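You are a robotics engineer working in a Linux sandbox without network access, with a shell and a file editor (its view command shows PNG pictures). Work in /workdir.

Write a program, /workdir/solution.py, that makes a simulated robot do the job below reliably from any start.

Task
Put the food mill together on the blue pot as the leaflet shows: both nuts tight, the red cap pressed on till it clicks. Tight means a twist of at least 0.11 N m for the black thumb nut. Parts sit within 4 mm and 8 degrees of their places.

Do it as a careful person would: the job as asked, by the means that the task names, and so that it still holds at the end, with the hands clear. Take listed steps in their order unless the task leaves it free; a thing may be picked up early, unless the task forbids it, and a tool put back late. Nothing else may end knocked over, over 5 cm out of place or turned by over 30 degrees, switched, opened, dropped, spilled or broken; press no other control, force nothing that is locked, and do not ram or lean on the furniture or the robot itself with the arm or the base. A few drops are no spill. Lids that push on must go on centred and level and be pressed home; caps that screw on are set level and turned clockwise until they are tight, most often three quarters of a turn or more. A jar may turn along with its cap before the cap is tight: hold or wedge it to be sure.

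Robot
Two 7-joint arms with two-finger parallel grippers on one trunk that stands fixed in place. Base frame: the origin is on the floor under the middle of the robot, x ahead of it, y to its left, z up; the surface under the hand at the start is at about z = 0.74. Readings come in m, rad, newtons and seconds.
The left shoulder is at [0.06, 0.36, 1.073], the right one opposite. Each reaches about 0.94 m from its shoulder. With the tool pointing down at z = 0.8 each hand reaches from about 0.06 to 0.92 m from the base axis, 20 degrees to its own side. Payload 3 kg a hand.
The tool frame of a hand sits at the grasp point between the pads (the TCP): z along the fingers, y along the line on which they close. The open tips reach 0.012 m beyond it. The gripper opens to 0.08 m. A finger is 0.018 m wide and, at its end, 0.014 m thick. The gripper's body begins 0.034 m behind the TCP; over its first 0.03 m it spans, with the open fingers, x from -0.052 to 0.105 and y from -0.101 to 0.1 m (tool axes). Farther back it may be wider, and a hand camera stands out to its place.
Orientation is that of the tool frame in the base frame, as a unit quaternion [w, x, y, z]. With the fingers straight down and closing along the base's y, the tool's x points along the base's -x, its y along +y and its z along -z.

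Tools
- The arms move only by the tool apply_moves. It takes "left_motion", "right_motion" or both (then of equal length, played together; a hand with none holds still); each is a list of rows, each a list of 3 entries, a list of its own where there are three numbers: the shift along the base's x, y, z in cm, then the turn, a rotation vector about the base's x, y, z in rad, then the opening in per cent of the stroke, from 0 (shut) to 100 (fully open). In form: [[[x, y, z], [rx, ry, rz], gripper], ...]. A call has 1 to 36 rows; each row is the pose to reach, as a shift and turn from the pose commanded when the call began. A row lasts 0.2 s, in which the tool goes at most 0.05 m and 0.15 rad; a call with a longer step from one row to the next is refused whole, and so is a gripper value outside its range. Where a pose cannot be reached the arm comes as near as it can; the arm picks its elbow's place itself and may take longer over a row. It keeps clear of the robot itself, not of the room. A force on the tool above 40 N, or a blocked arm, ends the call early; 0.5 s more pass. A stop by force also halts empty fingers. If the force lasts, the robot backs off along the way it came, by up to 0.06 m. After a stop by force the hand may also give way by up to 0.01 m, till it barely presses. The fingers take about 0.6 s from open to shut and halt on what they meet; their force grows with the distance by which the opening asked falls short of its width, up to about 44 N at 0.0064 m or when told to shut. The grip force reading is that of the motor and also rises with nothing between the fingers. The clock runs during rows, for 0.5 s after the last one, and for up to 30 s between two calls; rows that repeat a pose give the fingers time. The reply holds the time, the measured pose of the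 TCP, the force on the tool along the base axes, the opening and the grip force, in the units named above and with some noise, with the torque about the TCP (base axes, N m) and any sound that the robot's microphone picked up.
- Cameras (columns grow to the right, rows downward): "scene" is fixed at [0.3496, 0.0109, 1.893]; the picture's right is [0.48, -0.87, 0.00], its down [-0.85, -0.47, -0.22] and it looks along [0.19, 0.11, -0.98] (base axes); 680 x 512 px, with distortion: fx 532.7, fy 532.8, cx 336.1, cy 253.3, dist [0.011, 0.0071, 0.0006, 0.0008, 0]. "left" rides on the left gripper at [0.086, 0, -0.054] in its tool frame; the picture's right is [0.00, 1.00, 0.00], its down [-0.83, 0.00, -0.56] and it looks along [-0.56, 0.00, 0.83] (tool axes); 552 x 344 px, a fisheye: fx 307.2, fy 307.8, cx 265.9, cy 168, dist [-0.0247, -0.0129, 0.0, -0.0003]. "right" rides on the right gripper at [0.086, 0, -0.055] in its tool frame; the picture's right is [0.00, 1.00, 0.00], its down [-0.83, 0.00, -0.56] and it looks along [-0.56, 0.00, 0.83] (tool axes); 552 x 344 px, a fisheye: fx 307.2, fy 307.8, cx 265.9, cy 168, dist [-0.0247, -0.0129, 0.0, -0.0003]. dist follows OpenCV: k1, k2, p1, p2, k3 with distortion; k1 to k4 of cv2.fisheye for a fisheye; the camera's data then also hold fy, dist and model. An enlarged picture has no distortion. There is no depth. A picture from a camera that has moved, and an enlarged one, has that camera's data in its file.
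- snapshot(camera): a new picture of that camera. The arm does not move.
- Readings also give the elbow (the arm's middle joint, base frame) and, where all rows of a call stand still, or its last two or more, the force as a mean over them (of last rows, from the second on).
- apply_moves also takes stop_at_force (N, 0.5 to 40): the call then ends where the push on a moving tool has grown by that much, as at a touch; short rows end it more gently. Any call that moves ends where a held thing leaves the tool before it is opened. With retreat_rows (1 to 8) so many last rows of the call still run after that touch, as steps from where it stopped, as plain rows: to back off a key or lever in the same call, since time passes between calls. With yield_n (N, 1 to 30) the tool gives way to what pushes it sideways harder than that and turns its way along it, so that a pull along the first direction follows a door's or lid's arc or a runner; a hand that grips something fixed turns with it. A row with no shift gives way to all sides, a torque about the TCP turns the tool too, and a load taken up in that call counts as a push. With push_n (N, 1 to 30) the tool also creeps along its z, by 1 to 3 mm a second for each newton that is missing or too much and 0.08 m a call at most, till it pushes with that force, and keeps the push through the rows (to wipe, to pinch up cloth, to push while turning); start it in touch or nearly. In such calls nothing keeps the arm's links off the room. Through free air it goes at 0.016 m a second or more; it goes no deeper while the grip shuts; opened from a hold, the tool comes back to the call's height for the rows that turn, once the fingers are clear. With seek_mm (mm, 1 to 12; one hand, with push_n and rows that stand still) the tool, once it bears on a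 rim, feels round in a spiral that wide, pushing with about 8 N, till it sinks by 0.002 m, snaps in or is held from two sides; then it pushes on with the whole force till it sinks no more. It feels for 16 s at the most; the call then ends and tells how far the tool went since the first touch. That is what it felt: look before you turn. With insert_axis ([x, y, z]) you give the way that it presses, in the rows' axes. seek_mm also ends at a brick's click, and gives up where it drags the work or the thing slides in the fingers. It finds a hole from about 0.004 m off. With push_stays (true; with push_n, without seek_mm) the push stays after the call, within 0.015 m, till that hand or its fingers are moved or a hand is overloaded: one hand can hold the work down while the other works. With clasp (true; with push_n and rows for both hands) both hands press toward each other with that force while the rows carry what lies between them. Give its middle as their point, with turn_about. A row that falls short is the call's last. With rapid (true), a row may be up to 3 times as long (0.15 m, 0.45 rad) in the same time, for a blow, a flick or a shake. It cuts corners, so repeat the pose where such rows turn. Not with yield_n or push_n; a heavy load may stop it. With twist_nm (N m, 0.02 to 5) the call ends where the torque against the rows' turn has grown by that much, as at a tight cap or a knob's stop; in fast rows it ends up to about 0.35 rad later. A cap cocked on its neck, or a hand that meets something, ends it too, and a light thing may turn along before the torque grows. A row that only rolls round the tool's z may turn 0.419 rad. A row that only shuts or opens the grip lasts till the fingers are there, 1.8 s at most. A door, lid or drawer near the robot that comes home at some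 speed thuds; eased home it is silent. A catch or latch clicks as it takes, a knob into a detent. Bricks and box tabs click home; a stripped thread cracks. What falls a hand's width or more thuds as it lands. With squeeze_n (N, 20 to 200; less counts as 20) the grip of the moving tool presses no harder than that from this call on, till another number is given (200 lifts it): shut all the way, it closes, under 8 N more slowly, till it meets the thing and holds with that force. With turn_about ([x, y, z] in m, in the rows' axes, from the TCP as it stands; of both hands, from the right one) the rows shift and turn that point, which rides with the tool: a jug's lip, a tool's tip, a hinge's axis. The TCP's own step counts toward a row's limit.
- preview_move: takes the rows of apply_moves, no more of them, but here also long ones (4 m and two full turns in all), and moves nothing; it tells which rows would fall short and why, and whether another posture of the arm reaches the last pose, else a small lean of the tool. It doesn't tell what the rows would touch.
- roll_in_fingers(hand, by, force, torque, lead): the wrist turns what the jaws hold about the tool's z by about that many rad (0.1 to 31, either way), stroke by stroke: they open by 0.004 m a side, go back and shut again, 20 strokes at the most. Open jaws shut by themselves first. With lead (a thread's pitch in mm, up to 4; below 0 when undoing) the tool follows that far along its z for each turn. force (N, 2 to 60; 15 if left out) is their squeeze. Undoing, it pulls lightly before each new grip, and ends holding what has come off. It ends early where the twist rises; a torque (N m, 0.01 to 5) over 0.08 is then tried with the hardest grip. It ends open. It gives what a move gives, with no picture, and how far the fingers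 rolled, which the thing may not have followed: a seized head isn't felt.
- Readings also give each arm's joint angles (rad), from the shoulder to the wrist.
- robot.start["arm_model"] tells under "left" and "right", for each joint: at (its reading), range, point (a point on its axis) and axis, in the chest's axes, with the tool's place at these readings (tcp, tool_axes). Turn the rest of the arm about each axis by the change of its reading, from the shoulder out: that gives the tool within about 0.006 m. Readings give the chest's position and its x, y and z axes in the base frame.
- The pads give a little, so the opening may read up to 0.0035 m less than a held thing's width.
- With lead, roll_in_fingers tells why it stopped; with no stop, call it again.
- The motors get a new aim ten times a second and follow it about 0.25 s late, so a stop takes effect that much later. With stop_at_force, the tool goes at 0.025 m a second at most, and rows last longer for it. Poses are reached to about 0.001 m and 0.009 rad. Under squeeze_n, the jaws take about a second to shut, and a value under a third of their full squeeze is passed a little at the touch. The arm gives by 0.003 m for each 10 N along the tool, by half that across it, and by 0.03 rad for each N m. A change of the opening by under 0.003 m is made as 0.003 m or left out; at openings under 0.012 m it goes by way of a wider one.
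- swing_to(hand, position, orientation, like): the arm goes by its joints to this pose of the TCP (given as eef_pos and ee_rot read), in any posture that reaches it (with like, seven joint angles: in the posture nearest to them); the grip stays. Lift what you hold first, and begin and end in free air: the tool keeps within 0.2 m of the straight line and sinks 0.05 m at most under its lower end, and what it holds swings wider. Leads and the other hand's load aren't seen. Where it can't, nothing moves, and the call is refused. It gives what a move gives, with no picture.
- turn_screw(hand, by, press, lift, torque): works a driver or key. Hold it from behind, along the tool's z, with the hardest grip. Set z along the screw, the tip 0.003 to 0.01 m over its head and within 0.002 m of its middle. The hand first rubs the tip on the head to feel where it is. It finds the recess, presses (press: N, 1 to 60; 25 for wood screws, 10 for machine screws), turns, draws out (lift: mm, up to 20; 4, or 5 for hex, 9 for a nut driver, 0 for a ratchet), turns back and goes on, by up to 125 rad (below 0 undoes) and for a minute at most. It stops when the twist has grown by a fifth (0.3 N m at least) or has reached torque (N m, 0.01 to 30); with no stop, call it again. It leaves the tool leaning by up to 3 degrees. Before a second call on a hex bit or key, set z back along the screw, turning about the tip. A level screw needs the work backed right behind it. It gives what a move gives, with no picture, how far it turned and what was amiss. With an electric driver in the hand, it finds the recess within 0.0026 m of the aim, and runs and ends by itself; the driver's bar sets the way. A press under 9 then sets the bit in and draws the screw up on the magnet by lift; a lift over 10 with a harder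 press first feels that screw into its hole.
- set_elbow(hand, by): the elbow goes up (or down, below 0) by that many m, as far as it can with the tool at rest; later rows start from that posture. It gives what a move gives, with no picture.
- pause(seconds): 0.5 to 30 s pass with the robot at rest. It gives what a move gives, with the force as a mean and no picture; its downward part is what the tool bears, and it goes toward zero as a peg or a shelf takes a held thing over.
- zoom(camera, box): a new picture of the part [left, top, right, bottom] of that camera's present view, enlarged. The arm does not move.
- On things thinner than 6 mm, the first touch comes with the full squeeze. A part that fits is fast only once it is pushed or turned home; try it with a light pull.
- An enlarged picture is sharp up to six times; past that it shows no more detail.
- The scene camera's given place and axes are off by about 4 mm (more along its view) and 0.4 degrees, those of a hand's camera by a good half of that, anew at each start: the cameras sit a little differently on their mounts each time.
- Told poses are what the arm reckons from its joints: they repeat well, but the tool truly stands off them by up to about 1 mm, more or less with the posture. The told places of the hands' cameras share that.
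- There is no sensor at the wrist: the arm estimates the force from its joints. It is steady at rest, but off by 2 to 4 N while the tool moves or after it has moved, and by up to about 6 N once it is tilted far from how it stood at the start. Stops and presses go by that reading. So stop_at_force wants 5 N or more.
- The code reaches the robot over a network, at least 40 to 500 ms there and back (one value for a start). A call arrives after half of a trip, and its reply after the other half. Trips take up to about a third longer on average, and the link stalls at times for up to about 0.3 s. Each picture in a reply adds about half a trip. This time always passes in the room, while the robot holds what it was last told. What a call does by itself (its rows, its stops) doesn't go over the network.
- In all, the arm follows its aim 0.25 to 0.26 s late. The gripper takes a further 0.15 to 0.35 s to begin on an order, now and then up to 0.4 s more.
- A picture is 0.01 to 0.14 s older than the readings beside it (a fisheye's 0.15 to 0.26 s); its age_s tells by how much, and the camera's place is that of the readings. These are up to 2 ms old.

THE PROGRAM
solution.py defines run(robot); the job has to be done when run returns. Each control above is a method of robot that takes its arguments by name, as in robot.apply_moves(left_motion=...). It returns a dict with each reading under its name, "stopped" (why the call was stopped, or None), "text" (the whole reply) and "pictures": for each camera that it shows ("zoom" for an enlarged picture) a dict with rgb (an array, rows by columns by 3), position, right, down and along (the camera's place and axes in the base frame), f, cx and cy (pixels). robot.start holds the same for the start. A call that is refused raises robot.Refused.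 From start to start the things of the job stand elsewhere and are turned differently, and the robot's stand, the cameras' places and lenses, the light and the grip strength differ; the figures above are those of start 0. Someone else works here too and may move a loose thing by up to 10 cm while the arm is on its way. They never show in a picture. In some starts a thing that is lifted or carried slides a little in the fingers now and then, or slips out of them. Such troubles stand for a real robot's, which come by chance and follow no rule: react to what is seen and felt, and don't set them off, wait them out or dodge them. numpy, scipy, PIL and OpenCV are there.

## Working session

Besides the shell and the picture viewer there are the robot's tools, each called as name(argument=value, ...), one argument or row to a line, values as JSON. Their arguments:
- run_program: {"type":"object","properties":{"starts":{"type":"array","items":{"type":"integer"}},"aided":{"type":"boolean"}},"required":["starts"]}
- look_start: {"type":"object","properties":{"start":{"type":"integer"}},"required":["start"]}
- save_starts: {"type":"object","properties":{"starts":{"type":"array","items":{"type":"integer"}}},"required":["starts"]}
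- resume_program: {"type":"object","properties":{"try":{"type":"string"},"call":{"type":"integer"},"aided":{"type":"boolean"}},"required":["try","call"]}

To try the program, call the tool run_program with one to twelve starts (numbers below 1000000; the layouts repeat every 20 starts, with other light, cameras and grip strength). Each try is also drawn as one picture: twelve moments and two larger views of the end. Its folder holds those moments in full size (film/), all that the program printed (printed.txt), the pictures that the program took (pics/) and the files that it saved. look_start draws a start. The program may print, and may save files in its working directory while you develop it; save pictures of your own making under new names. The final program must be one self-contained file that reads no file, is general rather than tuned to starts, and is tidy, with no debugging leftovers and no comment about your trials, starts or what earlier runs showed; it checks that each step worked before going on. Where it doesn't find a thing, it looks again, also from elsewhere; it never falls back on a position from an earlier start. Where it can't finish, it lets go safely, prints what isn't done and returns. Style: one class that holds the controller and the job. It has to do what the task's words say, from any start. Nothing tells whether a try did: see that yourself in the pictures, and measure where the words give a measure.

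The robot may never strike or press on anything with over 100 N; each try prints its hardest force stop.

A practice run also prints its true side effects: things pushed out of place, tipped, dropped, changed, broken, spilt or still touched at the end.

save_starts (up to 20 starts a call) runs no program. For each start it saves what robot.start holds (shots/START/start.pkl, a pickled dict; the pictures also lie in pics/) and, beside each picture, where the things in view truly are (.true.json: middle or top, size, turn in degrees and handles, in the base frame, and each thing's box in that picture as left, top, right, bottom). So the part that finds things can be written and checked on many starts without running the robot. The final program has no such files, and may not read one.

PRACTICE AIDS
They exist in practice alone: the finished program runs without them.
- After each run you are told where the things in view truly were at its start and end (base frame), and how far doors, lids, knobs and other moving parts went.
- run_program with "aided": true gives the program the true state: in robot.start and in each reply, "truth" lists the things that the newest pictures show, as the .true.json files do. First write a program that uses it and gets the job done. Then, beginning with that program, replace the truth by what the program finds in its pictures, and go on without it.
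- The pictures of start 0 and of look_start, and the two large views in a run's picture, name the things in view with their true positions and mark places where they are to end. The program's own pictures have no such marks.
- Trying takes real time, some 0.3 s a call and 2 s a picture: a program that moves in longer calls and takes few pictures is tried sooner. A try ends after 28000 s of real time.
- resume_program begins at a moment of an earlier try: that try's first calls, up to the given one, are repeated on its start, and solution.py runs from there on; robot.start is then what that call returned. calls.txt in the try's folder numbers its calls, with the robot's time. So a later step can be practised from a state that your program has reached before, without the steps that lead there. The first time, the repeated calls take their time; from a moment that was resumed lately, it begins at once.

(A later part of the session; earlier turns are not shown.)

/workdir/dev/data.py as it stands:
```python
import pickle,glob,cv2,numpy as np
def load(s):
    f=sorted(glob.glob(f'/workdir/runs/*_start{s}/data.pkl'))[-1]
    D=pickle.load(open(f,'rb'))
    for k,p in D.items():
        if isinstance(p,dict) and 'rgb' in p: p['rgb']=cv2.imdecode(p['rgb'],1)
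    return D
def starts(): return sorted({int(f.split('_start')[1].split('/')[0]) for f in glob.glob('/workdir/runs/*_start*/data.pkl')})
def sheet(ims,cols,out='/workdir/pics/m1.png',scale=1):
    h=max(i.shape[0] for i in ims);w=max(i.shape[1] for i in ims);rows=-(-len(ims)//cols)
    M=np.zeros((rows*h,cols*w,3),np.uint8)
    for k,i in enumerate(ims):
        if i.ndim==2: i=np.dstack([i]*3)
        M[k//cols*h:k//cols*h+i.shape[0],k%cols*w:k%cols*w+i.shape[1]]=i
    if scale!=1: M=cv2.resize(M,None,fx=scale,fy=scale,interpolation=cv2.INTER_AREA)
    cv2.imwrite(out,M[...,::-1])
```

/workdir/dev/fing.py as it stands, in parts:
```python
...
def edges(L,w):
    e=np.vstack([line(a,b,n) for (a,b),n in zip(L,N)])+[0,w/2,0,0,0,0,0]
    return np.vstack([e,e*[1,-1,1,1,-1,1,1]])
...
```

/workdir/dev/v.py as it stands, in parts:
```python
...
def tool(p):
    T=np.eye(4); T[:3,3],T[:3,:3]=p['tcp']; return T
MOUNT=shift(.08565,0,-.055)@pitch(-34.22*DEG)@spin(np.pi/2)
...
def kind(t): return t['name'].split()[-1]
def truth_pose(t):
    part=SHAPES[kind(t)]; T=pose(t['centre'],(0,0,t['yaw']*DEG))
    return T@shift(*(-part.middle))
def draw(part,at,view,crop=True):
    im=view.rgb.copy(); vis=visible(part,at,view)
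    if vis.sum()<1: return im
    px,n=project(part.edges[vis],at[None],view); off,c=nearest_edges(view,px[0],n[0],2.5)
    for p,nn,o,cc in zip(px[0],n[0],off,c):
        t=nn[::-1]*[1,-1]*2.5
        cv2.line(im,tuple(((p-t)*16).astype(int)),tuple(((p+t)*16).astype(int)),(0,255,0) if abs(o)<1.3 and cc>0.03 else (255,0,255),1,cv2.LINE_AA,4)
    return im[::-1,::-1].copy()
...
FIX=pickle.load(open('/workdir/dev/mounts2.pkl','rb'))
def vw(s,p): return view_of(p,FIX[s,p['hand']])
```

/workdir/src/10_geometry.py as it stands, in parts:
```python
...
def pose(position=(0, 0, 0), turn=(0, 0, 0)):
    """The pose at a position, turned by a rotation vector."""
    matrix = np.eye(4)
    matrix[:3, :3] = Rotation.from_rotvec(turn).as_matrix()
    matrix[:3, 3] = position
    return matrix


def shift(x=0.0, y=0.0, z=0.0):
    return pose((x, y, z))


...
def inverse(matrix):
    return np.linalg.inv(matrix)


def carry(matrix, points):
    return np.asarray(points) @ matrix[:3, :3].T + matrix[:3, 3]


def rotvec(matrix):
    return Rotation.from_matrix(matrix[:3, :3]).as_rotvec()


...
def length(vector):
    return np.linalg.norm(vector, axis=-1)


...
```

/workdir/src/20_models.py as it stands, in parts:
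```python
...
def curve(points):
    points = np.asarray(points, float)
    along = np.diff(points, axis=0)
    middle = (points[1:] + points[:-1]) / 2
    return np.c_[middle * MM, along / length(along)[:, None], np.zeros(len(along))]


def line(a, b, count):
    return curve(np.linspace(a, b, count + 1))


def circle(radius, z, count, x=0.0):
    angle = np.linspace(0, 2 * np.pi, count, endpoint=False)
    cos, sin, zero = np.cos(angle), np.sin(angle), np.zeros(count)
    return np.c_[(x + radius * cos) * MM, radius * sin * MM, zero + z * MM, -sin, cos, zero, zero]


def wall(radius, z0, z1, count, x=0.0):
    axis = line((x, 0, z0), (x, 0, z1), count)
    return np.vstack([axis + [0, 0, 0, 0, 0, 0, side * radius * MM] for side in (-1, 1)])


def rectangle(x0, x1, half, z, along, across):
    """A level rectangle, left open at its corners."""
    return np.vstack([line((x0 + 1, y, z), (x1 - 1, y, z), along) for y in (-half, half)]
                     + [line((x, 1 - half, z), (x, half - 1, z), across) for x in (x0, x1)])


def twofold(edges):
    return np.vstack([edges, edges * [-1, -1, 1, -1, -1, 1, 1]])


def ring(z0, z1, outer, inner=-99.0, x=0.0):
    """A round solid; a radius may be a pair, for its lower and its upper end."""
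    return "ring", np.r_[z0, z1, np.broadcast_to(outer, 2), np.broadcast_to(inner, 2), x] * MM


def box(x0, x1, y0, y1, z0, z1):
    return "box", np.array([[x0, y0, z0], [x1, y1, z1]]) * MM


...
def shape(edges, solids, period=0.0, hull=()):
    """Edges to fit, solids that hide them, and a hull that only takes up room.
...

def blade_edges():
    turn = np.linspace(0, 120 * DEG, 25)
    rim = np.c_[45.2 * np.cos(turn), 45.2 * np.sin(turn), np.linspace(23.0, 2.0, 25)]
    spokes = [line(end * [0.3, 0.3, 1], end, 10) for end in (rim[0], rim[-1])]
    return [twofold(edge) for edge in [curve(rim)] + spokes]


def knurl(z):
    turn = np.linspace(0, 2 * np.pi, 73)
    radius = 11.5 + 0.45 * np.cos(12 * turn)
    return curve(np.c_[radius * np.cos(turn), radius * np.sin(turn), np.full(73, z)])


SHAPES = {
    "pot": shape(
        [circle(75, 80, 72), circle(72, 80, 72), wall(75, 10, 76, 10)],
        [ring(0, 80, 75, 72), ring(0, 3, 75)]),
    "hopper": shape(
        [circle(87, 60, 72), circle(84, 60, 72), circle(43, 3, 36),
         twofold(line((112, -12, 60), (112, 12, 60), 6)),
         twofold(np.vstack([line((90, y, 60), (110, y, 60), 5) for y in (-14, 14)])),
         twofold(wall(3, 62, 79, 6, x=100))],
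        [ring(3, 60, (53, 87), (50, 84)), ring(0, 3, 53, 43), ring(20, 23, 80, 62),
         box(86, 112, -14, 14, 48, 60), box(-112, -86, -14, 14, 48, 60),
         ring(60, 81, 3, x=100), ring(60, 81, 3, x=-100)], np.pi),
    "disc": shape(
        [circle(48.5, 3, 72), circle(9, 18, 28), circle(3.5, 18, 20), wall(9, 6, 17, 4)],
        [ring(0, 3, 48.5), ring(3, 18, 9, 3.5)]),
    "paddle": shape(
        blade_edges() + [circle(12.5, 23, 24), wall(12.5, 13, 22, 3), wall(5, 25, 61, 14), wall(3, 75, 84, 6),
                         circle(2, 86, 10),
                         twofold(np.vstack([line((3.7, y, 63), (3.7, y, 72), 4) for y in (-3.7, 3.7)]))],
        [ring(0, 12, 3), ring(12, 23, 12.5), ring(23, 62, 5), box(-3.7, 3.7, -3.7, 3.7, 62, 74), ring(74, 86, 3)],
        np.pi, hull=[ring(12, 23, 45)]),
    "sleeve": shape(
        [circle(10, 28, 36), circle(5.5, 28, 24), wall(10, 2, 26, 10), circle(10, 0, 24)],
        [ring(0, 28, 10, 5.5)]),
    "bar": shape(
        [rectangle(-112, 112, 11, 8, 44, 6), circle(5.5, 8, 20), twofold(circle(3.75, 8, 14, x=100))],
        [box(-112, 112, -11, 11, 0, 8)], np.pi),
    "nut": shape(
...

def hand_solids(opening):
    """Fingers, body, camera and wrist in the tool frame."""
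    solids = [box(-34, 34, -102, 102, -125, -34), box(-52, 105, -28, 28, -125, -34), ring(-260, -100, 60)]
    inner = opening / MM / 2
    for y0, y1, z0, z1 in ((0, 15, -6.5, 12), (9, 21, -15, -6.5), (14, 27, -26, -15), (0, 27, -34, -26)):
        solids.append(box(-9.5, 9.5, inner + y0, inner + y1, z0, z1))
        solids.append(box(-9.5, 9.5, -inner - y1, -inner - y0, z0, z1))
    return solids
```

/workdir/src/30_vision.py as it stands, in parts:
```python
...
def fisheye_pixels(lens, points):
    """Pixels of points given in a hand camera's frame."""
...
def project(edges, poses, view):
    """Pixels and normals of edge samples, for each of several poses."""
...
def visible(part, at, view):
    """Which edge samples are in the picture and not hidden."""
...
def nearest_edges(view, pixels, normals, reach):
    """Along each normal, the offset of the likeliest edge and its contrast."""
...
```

View /workdir/pics/m1.png

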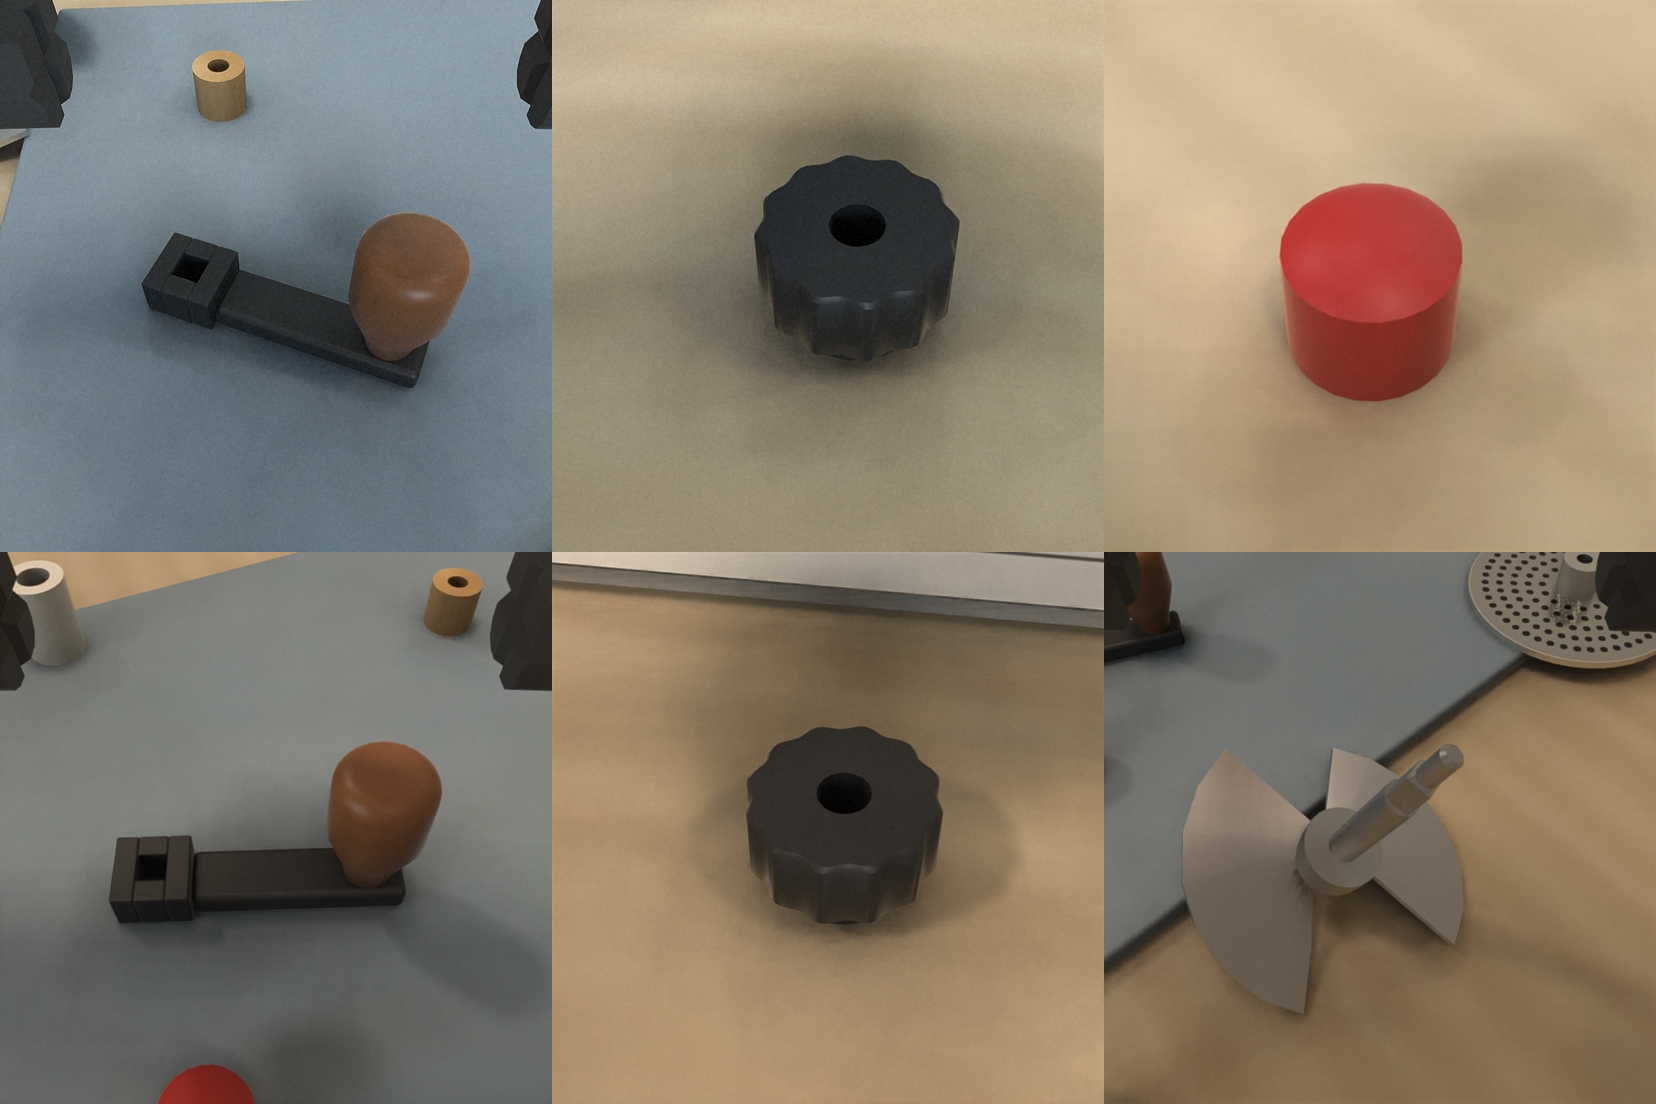

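```bash
cd /workdir/dev && cat > dims.py <<'E'
from v import *
from scipy.optimize import least_squares
from scipy.sparse import lil_matrix
def blade(p):
    turn=np.linspace(p.a0*DEG,p.a1*DEG,25)
    rim=np.c_[p.R*np.cos(turn),p.R*np.sin(turn),np.linspace(p.z0,p.z1,25)]
    return [twofold(e) for e in (curve(rim),line(rim[0]*[.3,.3,1]+[0,0,p.s0],rim[0],10),line(rim[-1]*[.3,.3,1]+[0,0,p.s1],rim[-1],10))]
def kn(r,a,z):
    turn=np.linspace(0,2*np.pi,73); radius=r+a*np.cos(12*turn)
    return curve(np.c_[radius*np.cos(turn),radius*np.sin(turn),np.full(73,z)])
B={
'pot':(dict(R=75,r=72,h=80,w=75),lambda p:[circle(p.R,p.h,72),circle(p.r,p.h,72),wall(p.w,10,76,10)]),
'hopper':(dict(R=87,r=84,h=60,rl=43,zl=3,lx=112,ly=14,lz=60,sr=3,sx=99.5),lambda p:[circle(p.R,p.h,72),circle(p.r,p.h,72),circle(p.rl,p.zl,36),twofold(line((p.lx,-12,p.lz),(p.lx,12,p.lz),6)),twofold(np.vstack([line((90,y,p.lz),(109,y,p.lz),5) for y in (-p.ly,p.ly)])),twofold(wall(p.sr,62,79,6,x=p.sx))]),
'disc':(dict(R=48.5,z=3,rb=9,h=18,rh=3.5,w=9),lambda p:[circle(p.R,p.z,72),circle(p.rb,p.h,28),circle(p.rh,p.h,20),wall(p.w,6,17,4)]),
'paddle':(dict(R=45.2,a0=0,a1=120,z0=23,z1=2,s0=0,s1=0,rh=12.5,zh=23,wh=12.5,ws=5,wt=3,rt=2,zt=86,sq=3.7),lambda p:blade(p)+[circle(p.rh,p.zh,24),wall(p.wh,13,22,3),wall(p.ws,25,61,14),wall(p.wt,75,84,6),circle(p.rt,p.zt,10),twofold(np.vstack([line((p.sq,y,63),(p.sq,y,72),4) for y in (-p.sq,p.sq)]))]),
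'sleeve':(dict(R=10,r=5.5,h=28,w=10,z=0),lambda p:[circle(p.R,p.h,36),circle(p.r,p.h,24),wall(p.w,2,26,10),circle(p.R,p.z,24)]),
'bar':(dict(L=112,W=11,h=8,r=5.5,rh=3.75,x=99.5,z=0.5),lambda p:[rectangle(-p.L,p.L,p.W,p.h,44,6),circle(p.r,p.h,20),twofold(circle(p.rh,p.h,14,x=p.x)),rectangle(-p.L,p.L,p.W,p.z,22,4)]),
'nut':(dict(r=11.5,a=0.45,h=16,rh=3.2,w=11.85,rc=8,zc=0,zk=4),lambda p:[kn(p.r,p.a,p.h),circle(p.rh,p.h,20),wall(p.w,5,15,8),circle(p.rc,p.zc,20),kn(p.r,p.a,p.zk)[::2]]),
'crank':(dict(H=9.7,h=12,q=4.0,z=0,ay=7.7,az=7.5,ab=0.5,kr=12,kx=55,tr=11.3,tz=44),lambda p:[rectangle(-p.H,p.H,p.H,p.h,7,7),rectangle(-p.q,p.q,p.q,p.h,5,5),rectangle(-p.H,p.H,p.H,p.z,5,5),np.vstack([line((12,y,p.az),(58,y,p.az),12) for y in (-p.ay,p.ay)]),np.vstack([line((12,y,p.ab),(58,y,p.ab),8) for y in (-p.ay,p.ay)]),wall(p.kr,28,41,6,x=p.kx),circle(p.tr,p.tz,24,x=p.kx)]),
'cap':(dict(R=10,h=14.5,w=10,z=0),lambda p:[circle(p.R,p.h,36),wall(p.w,1,14,8),circle(p.R,p.z,28)]),
}
DS={s:load(s) for s in starts() if s not in (0,)}
def run(n):
    d0,f=B[n]; names=list(d0); x0=np.array(list(d0.values()),float); base=SHAPES[n]
    def part(x):
        g=f(SimpleNamespace(**dict(zip(names,x)))); q=SimpleNamespace(**vars(base)); q.edges=np.vstack(g); q.groups=g; return q
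    items=[]
    for s,D in DS.items():
        for k,t in enumerate(D['things']):
            if kind(t)!=n or t['tilt']>40: continue
            vs=[vw(s,D[f'{n}{k}_{j}']) for j in range(3) if f'{n}{k}_{j}' in D]
            if not vs: continue
            tl=t['tilt']+2 if t['tilt']>1 else .3
            at,q=fit(part(x0),truth_pose(t),vs,[(8 if tl>1 else 3)*MM]*2+[(8 if tl>1 else 1.5)*MM,tl*DEG,tl*DEG,15*DEG if base.period else 0],tries=20000 if tl>5 else 1500)
            if q>0.45: items.append([s,t,vs,at,q])
    x=x0.copy(); nx=len(x)
    for it in range(3):
        obs=[]; P=part(x); gid=np.concatenate([np.full(len(g),i) for i,g in enumerate(P.groups)]); stat=np.zeros((len(P.groups),2))
        for i,(s,t,vs,at,q) in enumerate(items):
            for v in vs:
                vis=visible(P,at,v)
                if vis.sum()<8: continue
                px,nn=project(P.edges[vis],at[None],v); off,c=nearest_edges(v,px[0],nn[0],[6,4,3][it]); ok=c>0.035
                obs.append((i,v,np.flatnonzero(vis)[ok],(px[0]+nn[0]*off[:,None])[ok],nn[0][ok]))
                np.add.at(stat,gid[vis],np.c_[np.ones(len(off)),ok&(abs(off)<1.3)])
        ni=len(items)
        def poses(y): return [pose(it_[3][:3,3]+y[nx+6*i:nx+6*i+3]*MM)@pose(turn=y[nx+6*i+3:nx+6*i+6]*0.01)@pose(turn=rotvec(it_[3])) for i,it_ in enumerate(items)]
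        def res(y):
            E=part(y[:nx]).edges; A=poses(y); r=[(y[:nx]-x0)/1.5]
            for j,(i,v,idx,px,nn) in enumerate(obs):
                o=y[nx+6*ni+3*j:nx+6*ni+3*j+3]
                r.append(((project(E[idx],(shift(*o*MM)@A[i])[None],v)[0][0]-px)*nn).sum(1)/1.5); r.append(o/0.3)
            for i,(s,t,*_) in enumerate(items):
                flat=t['tilt']<1
                r.append(np.r_[(A[i][2,3]-t['foot_top_z'][0])/(0.3*MM)*flat,A[i][:2,2]/(0.2*DEG)*flat,y[nx+6*i:nx+6*i+6]/5])
            return np.concatenate(r)
        y0=np.r_[x,np.zeros(6*ni+3*len(obs))]
        S=lil_matrix((len(res(y0)),len(y0)),dtype=int); S[:,:nx]=1; row=nx
        for j,(i,v,idx,*_) in enumerate(obs):
            m=len(idx)+3; S[row:row+m,nx+6*i:nx+6*i+6]=1; S[row:row+m,nx+6*ni+3*j:nx+6*ni+3*j+3]=1; row+=m
        for i in range(ni): S[row:row+9,nx+6*i:nx+6*i+6]=1; row+=9
        sol=least_squares(res,y0,loss='cauchy',f_scale=0.6,jac_sparsity=S,max_nfev=25,x_scale='jac')
        x=sol.x[:nx]
        for it_,A in zip(items,poses(sol.x)): it_[3]=A
    print(n,len(items),{k:round(float(v),2) for k,v in zip(names,x)},'found per group',(stat[:,1]/np.maximum(stat[:,0],1)).round(2),'size',{tuple(t['size']) for _,t,*_ in items if t['tilt']<1})
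    return [draw(part(x),at,vs[-1]) for s,t,vs,at,q in items[:2]]
ims=[]
for n in sys.argv[1:]: ims+=run(n)
sheet(ims[:6],3)
E
time python3 dims.py hopper bar crank pot disc sleeve
```

```text
hopper 9 {'R': 86.62, 'r': 83.45, 'h': 60.36, 'rl': 43.19, 'zl': 3.12, 'lx': 112.6, 'ly': 14.0, 'lz': 59.08, 'sr': 3.02, 'sx': 98.62} found per group [0.96 0.97 0.99 0.97 0.   0.96] size {(0.224, 0.174, 0.081)}
bar 9 {'L': 112.0, 'W': 10.97, 'h': 7.93, 'r': 5.56, 'rh': 3.53, 'x': 98.1, 'z': 0.62} found per group [1.   1.   0.99 0.63] size {(0.224, 0.022, 0.008)}
crank 9 {'H': 9.73, 'h': 12.11, 'q': 4.0, 'z': 0.43, 'ay': 7.73, 'az': 7.22, 'ab': 1.63, 'kr': 11.84, 'kx': 55.73, 'tr': 11.56, 'tz': 43.3} found per group [0.93 0.88 0.94 0.81 0.94 0.91 0.6 ] size {(0.078, 0.024, 0.046)}
pot 9 {'R': 74.97, 'r': 72.01, 'h': 79.95, 'w': 75.0} found per group [0.99 0.99 0.  ] size {(0.15, 0.15, 0.08)}
disc 9 {'R': 48.55, 'z': 2.94, 'rb': 9.0, 'h': 17.98, 'rh': 3.44, 'w': 8.94} found per group [0.92 0.93 0.96 0.86] size {(0.097, 0.097, 0.018)}
sleeve 9 {'R': 9.99, 'r': 5.5, 'h': 28.01, 'w': 10.01, 'z': -0.01} found per group [0.73 0.78 0.89 0.72] size {(0.02, 0.02, 0.028)}
real	0m51.756s
user	0m51.033s
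sys	0m0.992s
```

View /workdir/pics/m1.png

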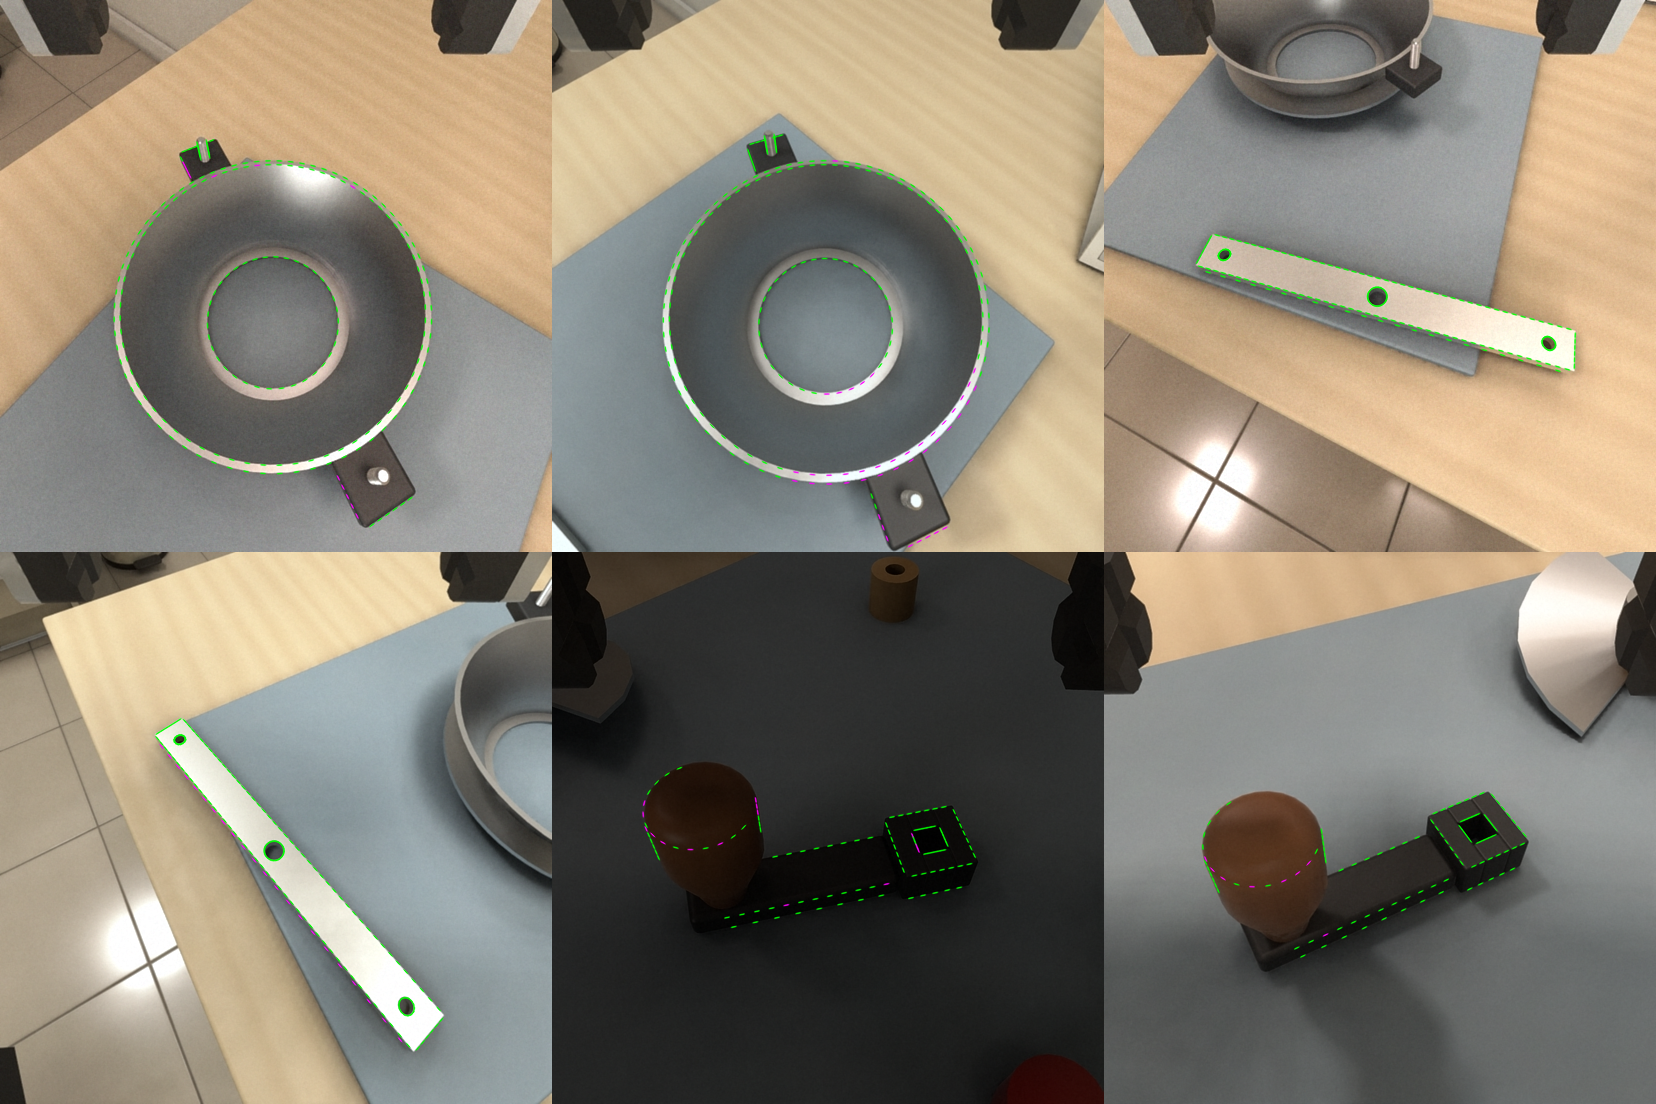

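```bash
cd /workdir/dev && time python3 dims.py nut paddle cap
```

```text
nut 16 {'r': 11.35, 'a': 0.43, 'h': 15.99, 'rh': 3.31, 'w': 11.97, 'rc': 8.01, 'zc': 0.01, 'zk': 4.58} found per group [0.63 0.73 0.58 0.68 0.53] size {(0.024, 0.024, 0.016)}
paddle 9 {'R': 45.22, 'a0': -0.31, 'a1': 120.27, 'z0': 22.25, 'z1': 2.5, 's0': 0.04, 's1': -0.19, 'rh': 12.5, 'zh': 24.23, 'wh': 12.45, 'ws': 4.99, 'wt': 3.01, 'rt': 2.0, 'zt': 86.58, 'sq': 3.54} found per group [0.88 0.91 0.96 0.89 0.9  0.92 0.91 0.77 0.92] size {(0.091, 0.091, 0.086)}
cap 9 {'R': 9.98, 'h': 14.55, 'w': 9.96, 'z': -0.43} found per group [0.76 0.8  0.75] size {(0.02, 0.02, 0.018)}
real	0m44.307s
user	0m43.673s
sys	0m0.932s
```

View /workdir/pics/m1.png

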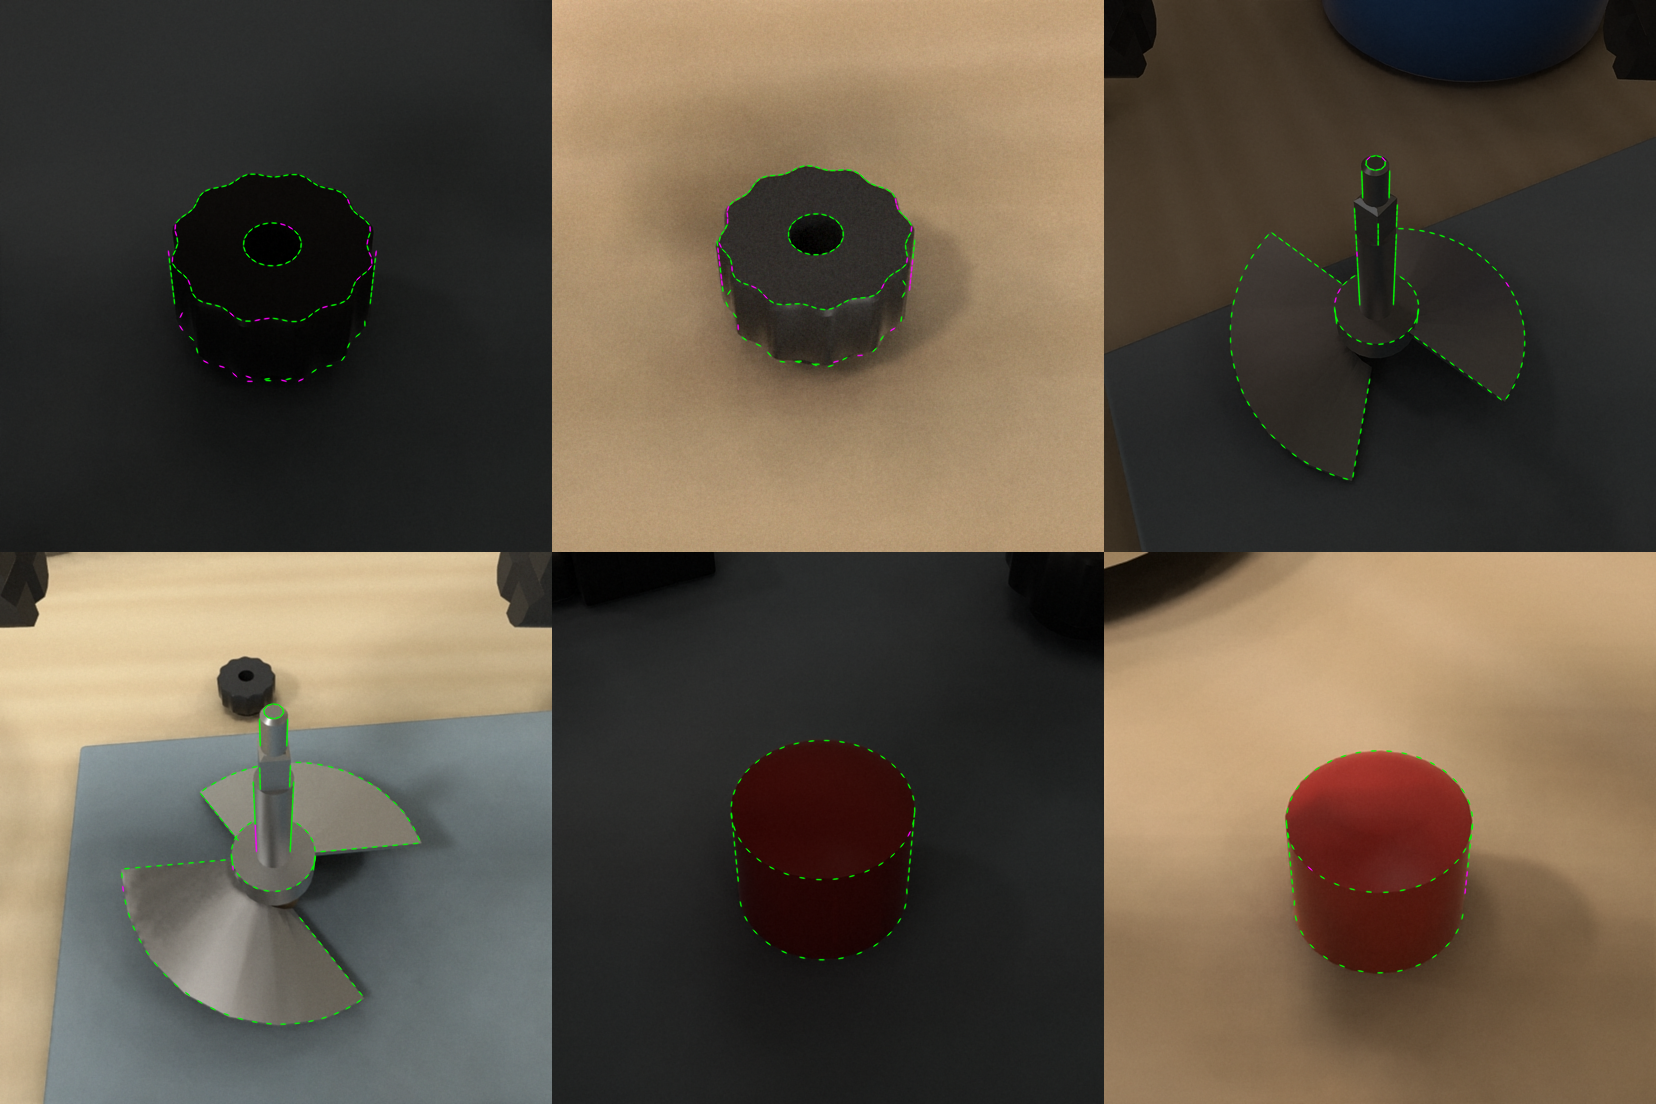

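```bash
cd /workdir && python3 - <<'E'
s=open('src/20_models.py').read()
a=s.index('def blade_edges'); b=s.index('def hand_solids')
s=s[:a]+'''def blade_edges():
    turn = np.linspace(0, 120 * DEG, 25)
    rim = np.c_[45.2 * np.cos(turn), 45.2 * np.sin(turn), np.linspace(22.0, 2.2, 25)]
    spokes = [line(end * [0.3, 0.3, 1], end, 10) for end in (rim[0], rim[-1])]
    return [twofold(edge) for edge in [curve(rim)] + spokes]


def knurl(z):
    turn = np.linspace(0, 2 * np.pi, 73)
    radius = 11.35 + 0.43 * np.cos(12 * turn)
    return curve(np.c_[radius * np.cos(turn), radius * np.sin(turn), np.full(73, z)])


SHAPES = {
    "pot": shape(
        [circle(75, 80, 72), circle(72, 80, 72), wall(75, 10, 76, 10)],
        [ring(0, 80, 75, 72), ring(0, 3, 75)]),
    "hopper": shape(
        [circle(86.6, 60.2, 72), circle(83.5, 60.2, 72), circle(43.1, 3, 36),
         twofold(line((112, -12, 59.6), (112, 12, 59.6), 6)),
         twofold(np.vstack([line((90, y, 59.6), (110, y, 59.6), 5) for y in (-13.8, 13.8)])),
         twofold(wall(3, 62, 79, 6, x=98.1))],
        [ring(3, 60, (53, 86.6), (50, 83.5)), ring(0, 3, 53, 43.1), ring(20, 23, 80, 62),
         box(86, 111.8, -13.6, 13.6, 50, 59.6), box(-111.8, -86, -13.6, 13.6, 50, 59.6),
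         ring(60, 81, 3, x=98.1), ring(60, 81, 3, x=-98.1)], np.pi),
    "disc": shape(
        [circle(48.5, 3, 72), circle(9, 18, 28), circle(3.45, 18, 20), wall(9, 6, 17, 4)],
        [ring(0, 3, 48.5), ring(3, 18, 9, 3.45)]),
    "paddle": shape(
        blade_edges() + [circle(12.5, 24, 24), wall(12.5, 14, 23, 3), wall(5, 26, 61, 14), wall(3, 75, 84, 6),
                         circle(2, 86.2, 10),
                         twofold(np.vstack([line((3.55, y, 63), (3.55, y, 72), 4) for y in (-3.55, 3.55)]))],
        [ring(0, 12, 3), ring(12, 24, 12.5), ring(24, 62, 5), box(-3.55, 3.55, -3.55, 3.55, 62, 74),
         ring(74, 86, 3)], np.pi, hull=[ring(12, 22, 45)]),
    "sleeve": shape(
        [circle(10, 28, 36), circle(5.5, 28, 24), wall(10, 2, 26, 10), circle(10, 0, 24)],
        [ring(0, 28, 10, 5.5)]),
    "bar": shape(
        [rectangle(-112, 112, 11, 8, 44, 6), circle(5.55, 8, 20), twofold(circle(3.5, 8, 14, x=98.1))],
        [box(-112, 112, -11, 11, 0, 8)], np.pi),
    "nut": shape(
        [knurl(16), circle(3.3, 16, 20), wall(11.9, 5, 15, 8), circle(8, 0, 20), knurl(4.5)[::2]],
        [ring(4.5, 16, 11.2, 3.3), ring(0, 4.5, 8, 3.3)], 30 * DEG),
    "crank": shape(
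        [rectangle(-9.75, 9.75, 9.75, 12, 7, 7), rectangle(-4, 4, 4, 12, 5, 5),
         rectangle(-9.75, 9.75, 9.75, 0.4, 5, 5),
         np.vstack([line((12, y, 7.2), (58, y, 7.2), 12) for y in (-7.75, 7.75)]),
         np.vstack([line((12, y, 1.6), (58, y, 1.6), 8) for y in (-7.75, 7.75)]),
         wall(11.85, 28, 41, 6, x=55.7), circle(11.5, 43.3, 24, x=55.7)],
        [box(-9.75, 9.75, -9.75, 9.75, 0, 12), box(9.75, 64, -7.7, 7.7, 1.6, 7.2),
         ring(7, 26, (5, 11.5), x=55.7), ring(26, 43.3, 11.4, x=55.7)], 2 * np.pi, hull=[ring(43, 46, 10, x=55.7)]),
    "cap": shape(
        [circle(10, 14.8, 36), wall(10, 1, 14, 8), circle(10, 0, 28)],
        [ring(0, 14.8, 10), ring(14.8, 18, (10, 2))]),
}


def finger_shape(opening):
    """The edges of both finger tips in the tool frame, to find the camera's mount by."""
    ends = [((8.0, 1.5, 10.4), (8.05, 8.7, 10.5)), ((8.3, 9.9, 10.3), (8.3, 13.6, 10.3)),
            ((8.9, 9.45, 9.6), (9.1, 9.35, -5.0)), ((8.95, 1.7, -5.4), (9.05, 8.6, -5.5)),
            ((-8.15, 0.7, -5.6), (-8.0, 7.2, -5.85)), ((8.0, 8.0, -5.9), (-7.4, 8.0, -5.9)),
            ((8.85, 14.3, 9.2), (8.9, 14.4, -5.0))]
    edges = np.vstack([line(a, b, int(length(np.subtract(a, b)))) for a, b in ends]) + [0, opening / 2, 0, 0, 0, 0, 0]
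    edges = np.vstack([edges, edges * [1, -1, 1, 1, -1, 1, 1]])
    return SimpleNamespace(edges=edges, solids=[], cloud=edges[:, :3], middle=np.zeros(3), radius=0.01)


'''+s[b:]
open('src/20_models.py','w').write(s)
E
cd dev && cat > t7.py <<'E'
from v import *
import warnings; warnings.simplefilter('ignore')
ims=[]
for s in map(int,sys.argv[1:]):
    D=load(s); X,Y=np.meshgrid(np.arange(1.1,0.15,-0.002),np.arange(0.8,-0.65,-0.002),indexing='ij'); P=np.stack([X,Y,X*0+0.752],-1); st=[]
    for k,p in D.items():
        if not k.startswith('survey'): continue
        C=tool(p)@FIX[s,p['hand']]@MOUNT; px=fisheye_pixels(p,carry(inverse(C),P)).astype(np.float32)
        im=p['rgb'].astype(np.float32); im[205:]=np.nan
        st.append(cv2.remap(im,px[...,0],px[...,1],cv2.INTER_LINEAR,borderValue=(np.nan,)*3))
    m=np.nan_to_num(np.nanmedian(st,0)); ims.append((m*min(3,150/np.median(m[m>0]))).clip(0,255).astype(np.uint8))
ims.append(cv2.resize(D['survey_left_1']['rgb'],None,fx=1.3,fy=1.3)); ims.append(cv2.resize(D['survey_right_1']['rgb'],None,fx=1.3,fy=1.3))
sheet(ims,2)
E
python3 t7.py 3 6 11 14
```

```text
(no output)
```

View /workdir/pics/m1.png

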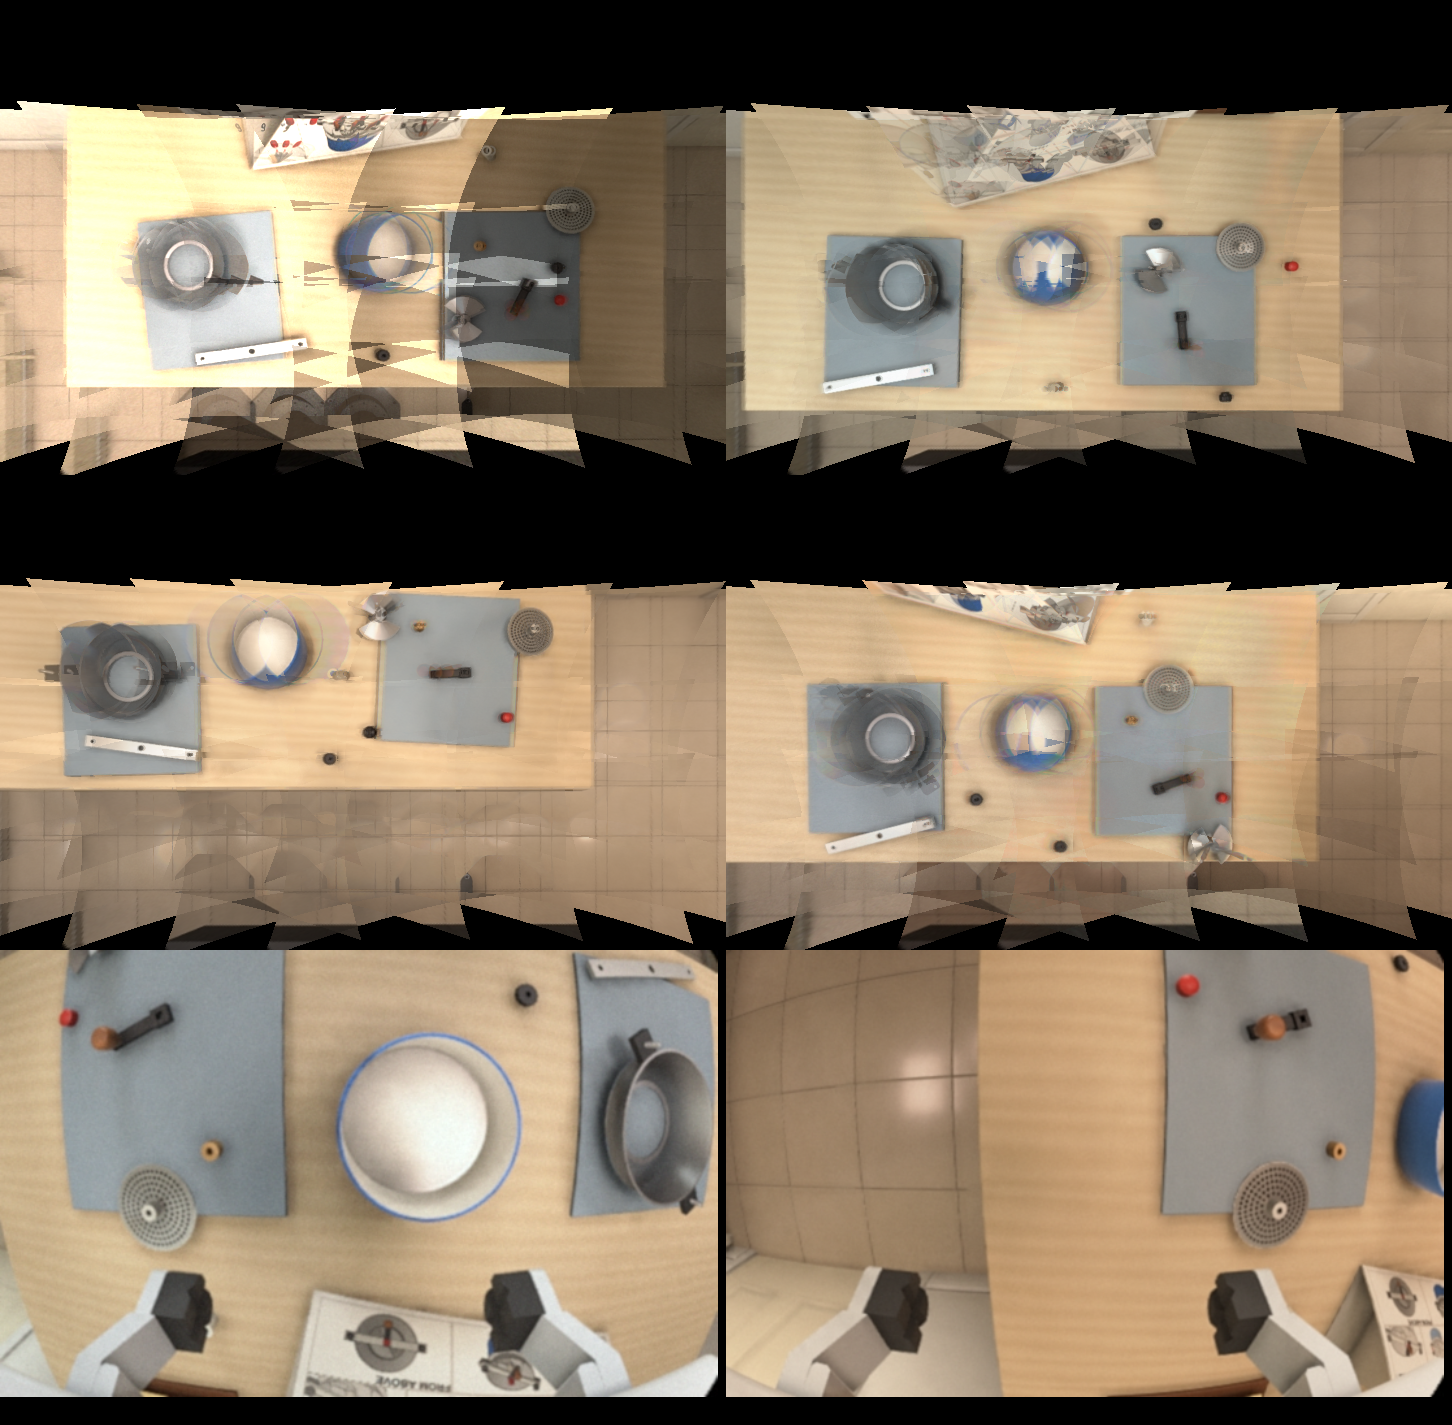

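```bash
cd /workdir/dev && cat > t8.py <<'E'
from v import *
import json
for s in range(20):
    T=json.load(open(glob.glob(f'/workdir/shots/{s}/pics/*scene.true.json')[0])); T=T if isinstance(T,list) else T.get('things',T)
    L=[t for t in T if 'leaflet' in t['name']]; P=[t for t in T if 'pot' in t['name']]
    if s==0: print(L, [t for t in T if 'pasta' in t['name']])
    if L: print(s,L[0].get('centre'),L[0].get('size'),L[0].get('yaw'),L[0].get('foot_top_z'),P and P[0]['centre'],[(t['name'],t.get('centre') or t.get('top')) for t in T if 'pasta' in t['name']])
ims=[]
for s in (6,3):
    D=load(s); ims+=[cv2.resize(D[k]['rgb'][::-1,::-1],None,fx=1.5,fy=1.5) for k in ('survey_right_3','survey_left_3')]
sheet(ims,2)
E
python3 t8.py
```

```text
[] []
1 [0.93, 0.268, 0.873] [0.42, 0.193, 0.265] -98.0 [0.74, 1.005] [0.645, 0.172, 0.78] []
3 [0.892, 0.102, 0.873] [0.42, 0.193, 0.265] -81.0 [0.74, 1.005] [0.595, 0.044, 0.78] []
6 [0.832, 0.17, 0.873] [0.42, 0.193, 0.265] -76.0 [0.74, 1.005] [0.565, 0.16, 0.78] []
7 [0.856, 0.19, 0.873] [0.42, 0.193, 0.265] -84.0 [0.74, 1.005] [0.524, 0.163, 0.78] []
10 [0.893, 0.119, 0.873] [0.42, 0.193, 0.265] -98.0 [0.74, 1.005] [0.602, 0.101, 0.78] []
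12 [0.905, 0.281, 0.873] [0.42, 0.193, 0.265] -80.0 [0.74, 1.005] [0.575, 0.252, 0.78] []
13 [0.948, 0.203, 0.873] [0.42, 0.193, 0.265] -104.0 [0.74, 1.005] [0.66, 0.224, 0.78] []
15 [0.916, 0.097, 0.873] [0.42, 0.193, 0.265] -92.0 [0.74, 1.005] [0.669, 0.116, 0.78] []
16 [0.82, 0.212, 0.873] [0.42, 0.193, 0.265] -87.0 [0.74, 1.005] [0.56, 0.238, 0.78] []
17 [0.974, 0.172, 0.873] [0.42, 0.193, 0.265] -100.0 [0.74, 1.005] [0.663, 0.105, 0.78] []
18 [0.969, 0.109, 0.873] [0.42, 0.193, 0.265] -85.0 [0.74, 1.005] [0.69, 0.081, 0.78] []
19 [0.917, 0.115, 0.873] [0.42, 0.193, 0.265] -86.0 [0.74, 1.005] [0.649, 0.101, 0.78] []
```

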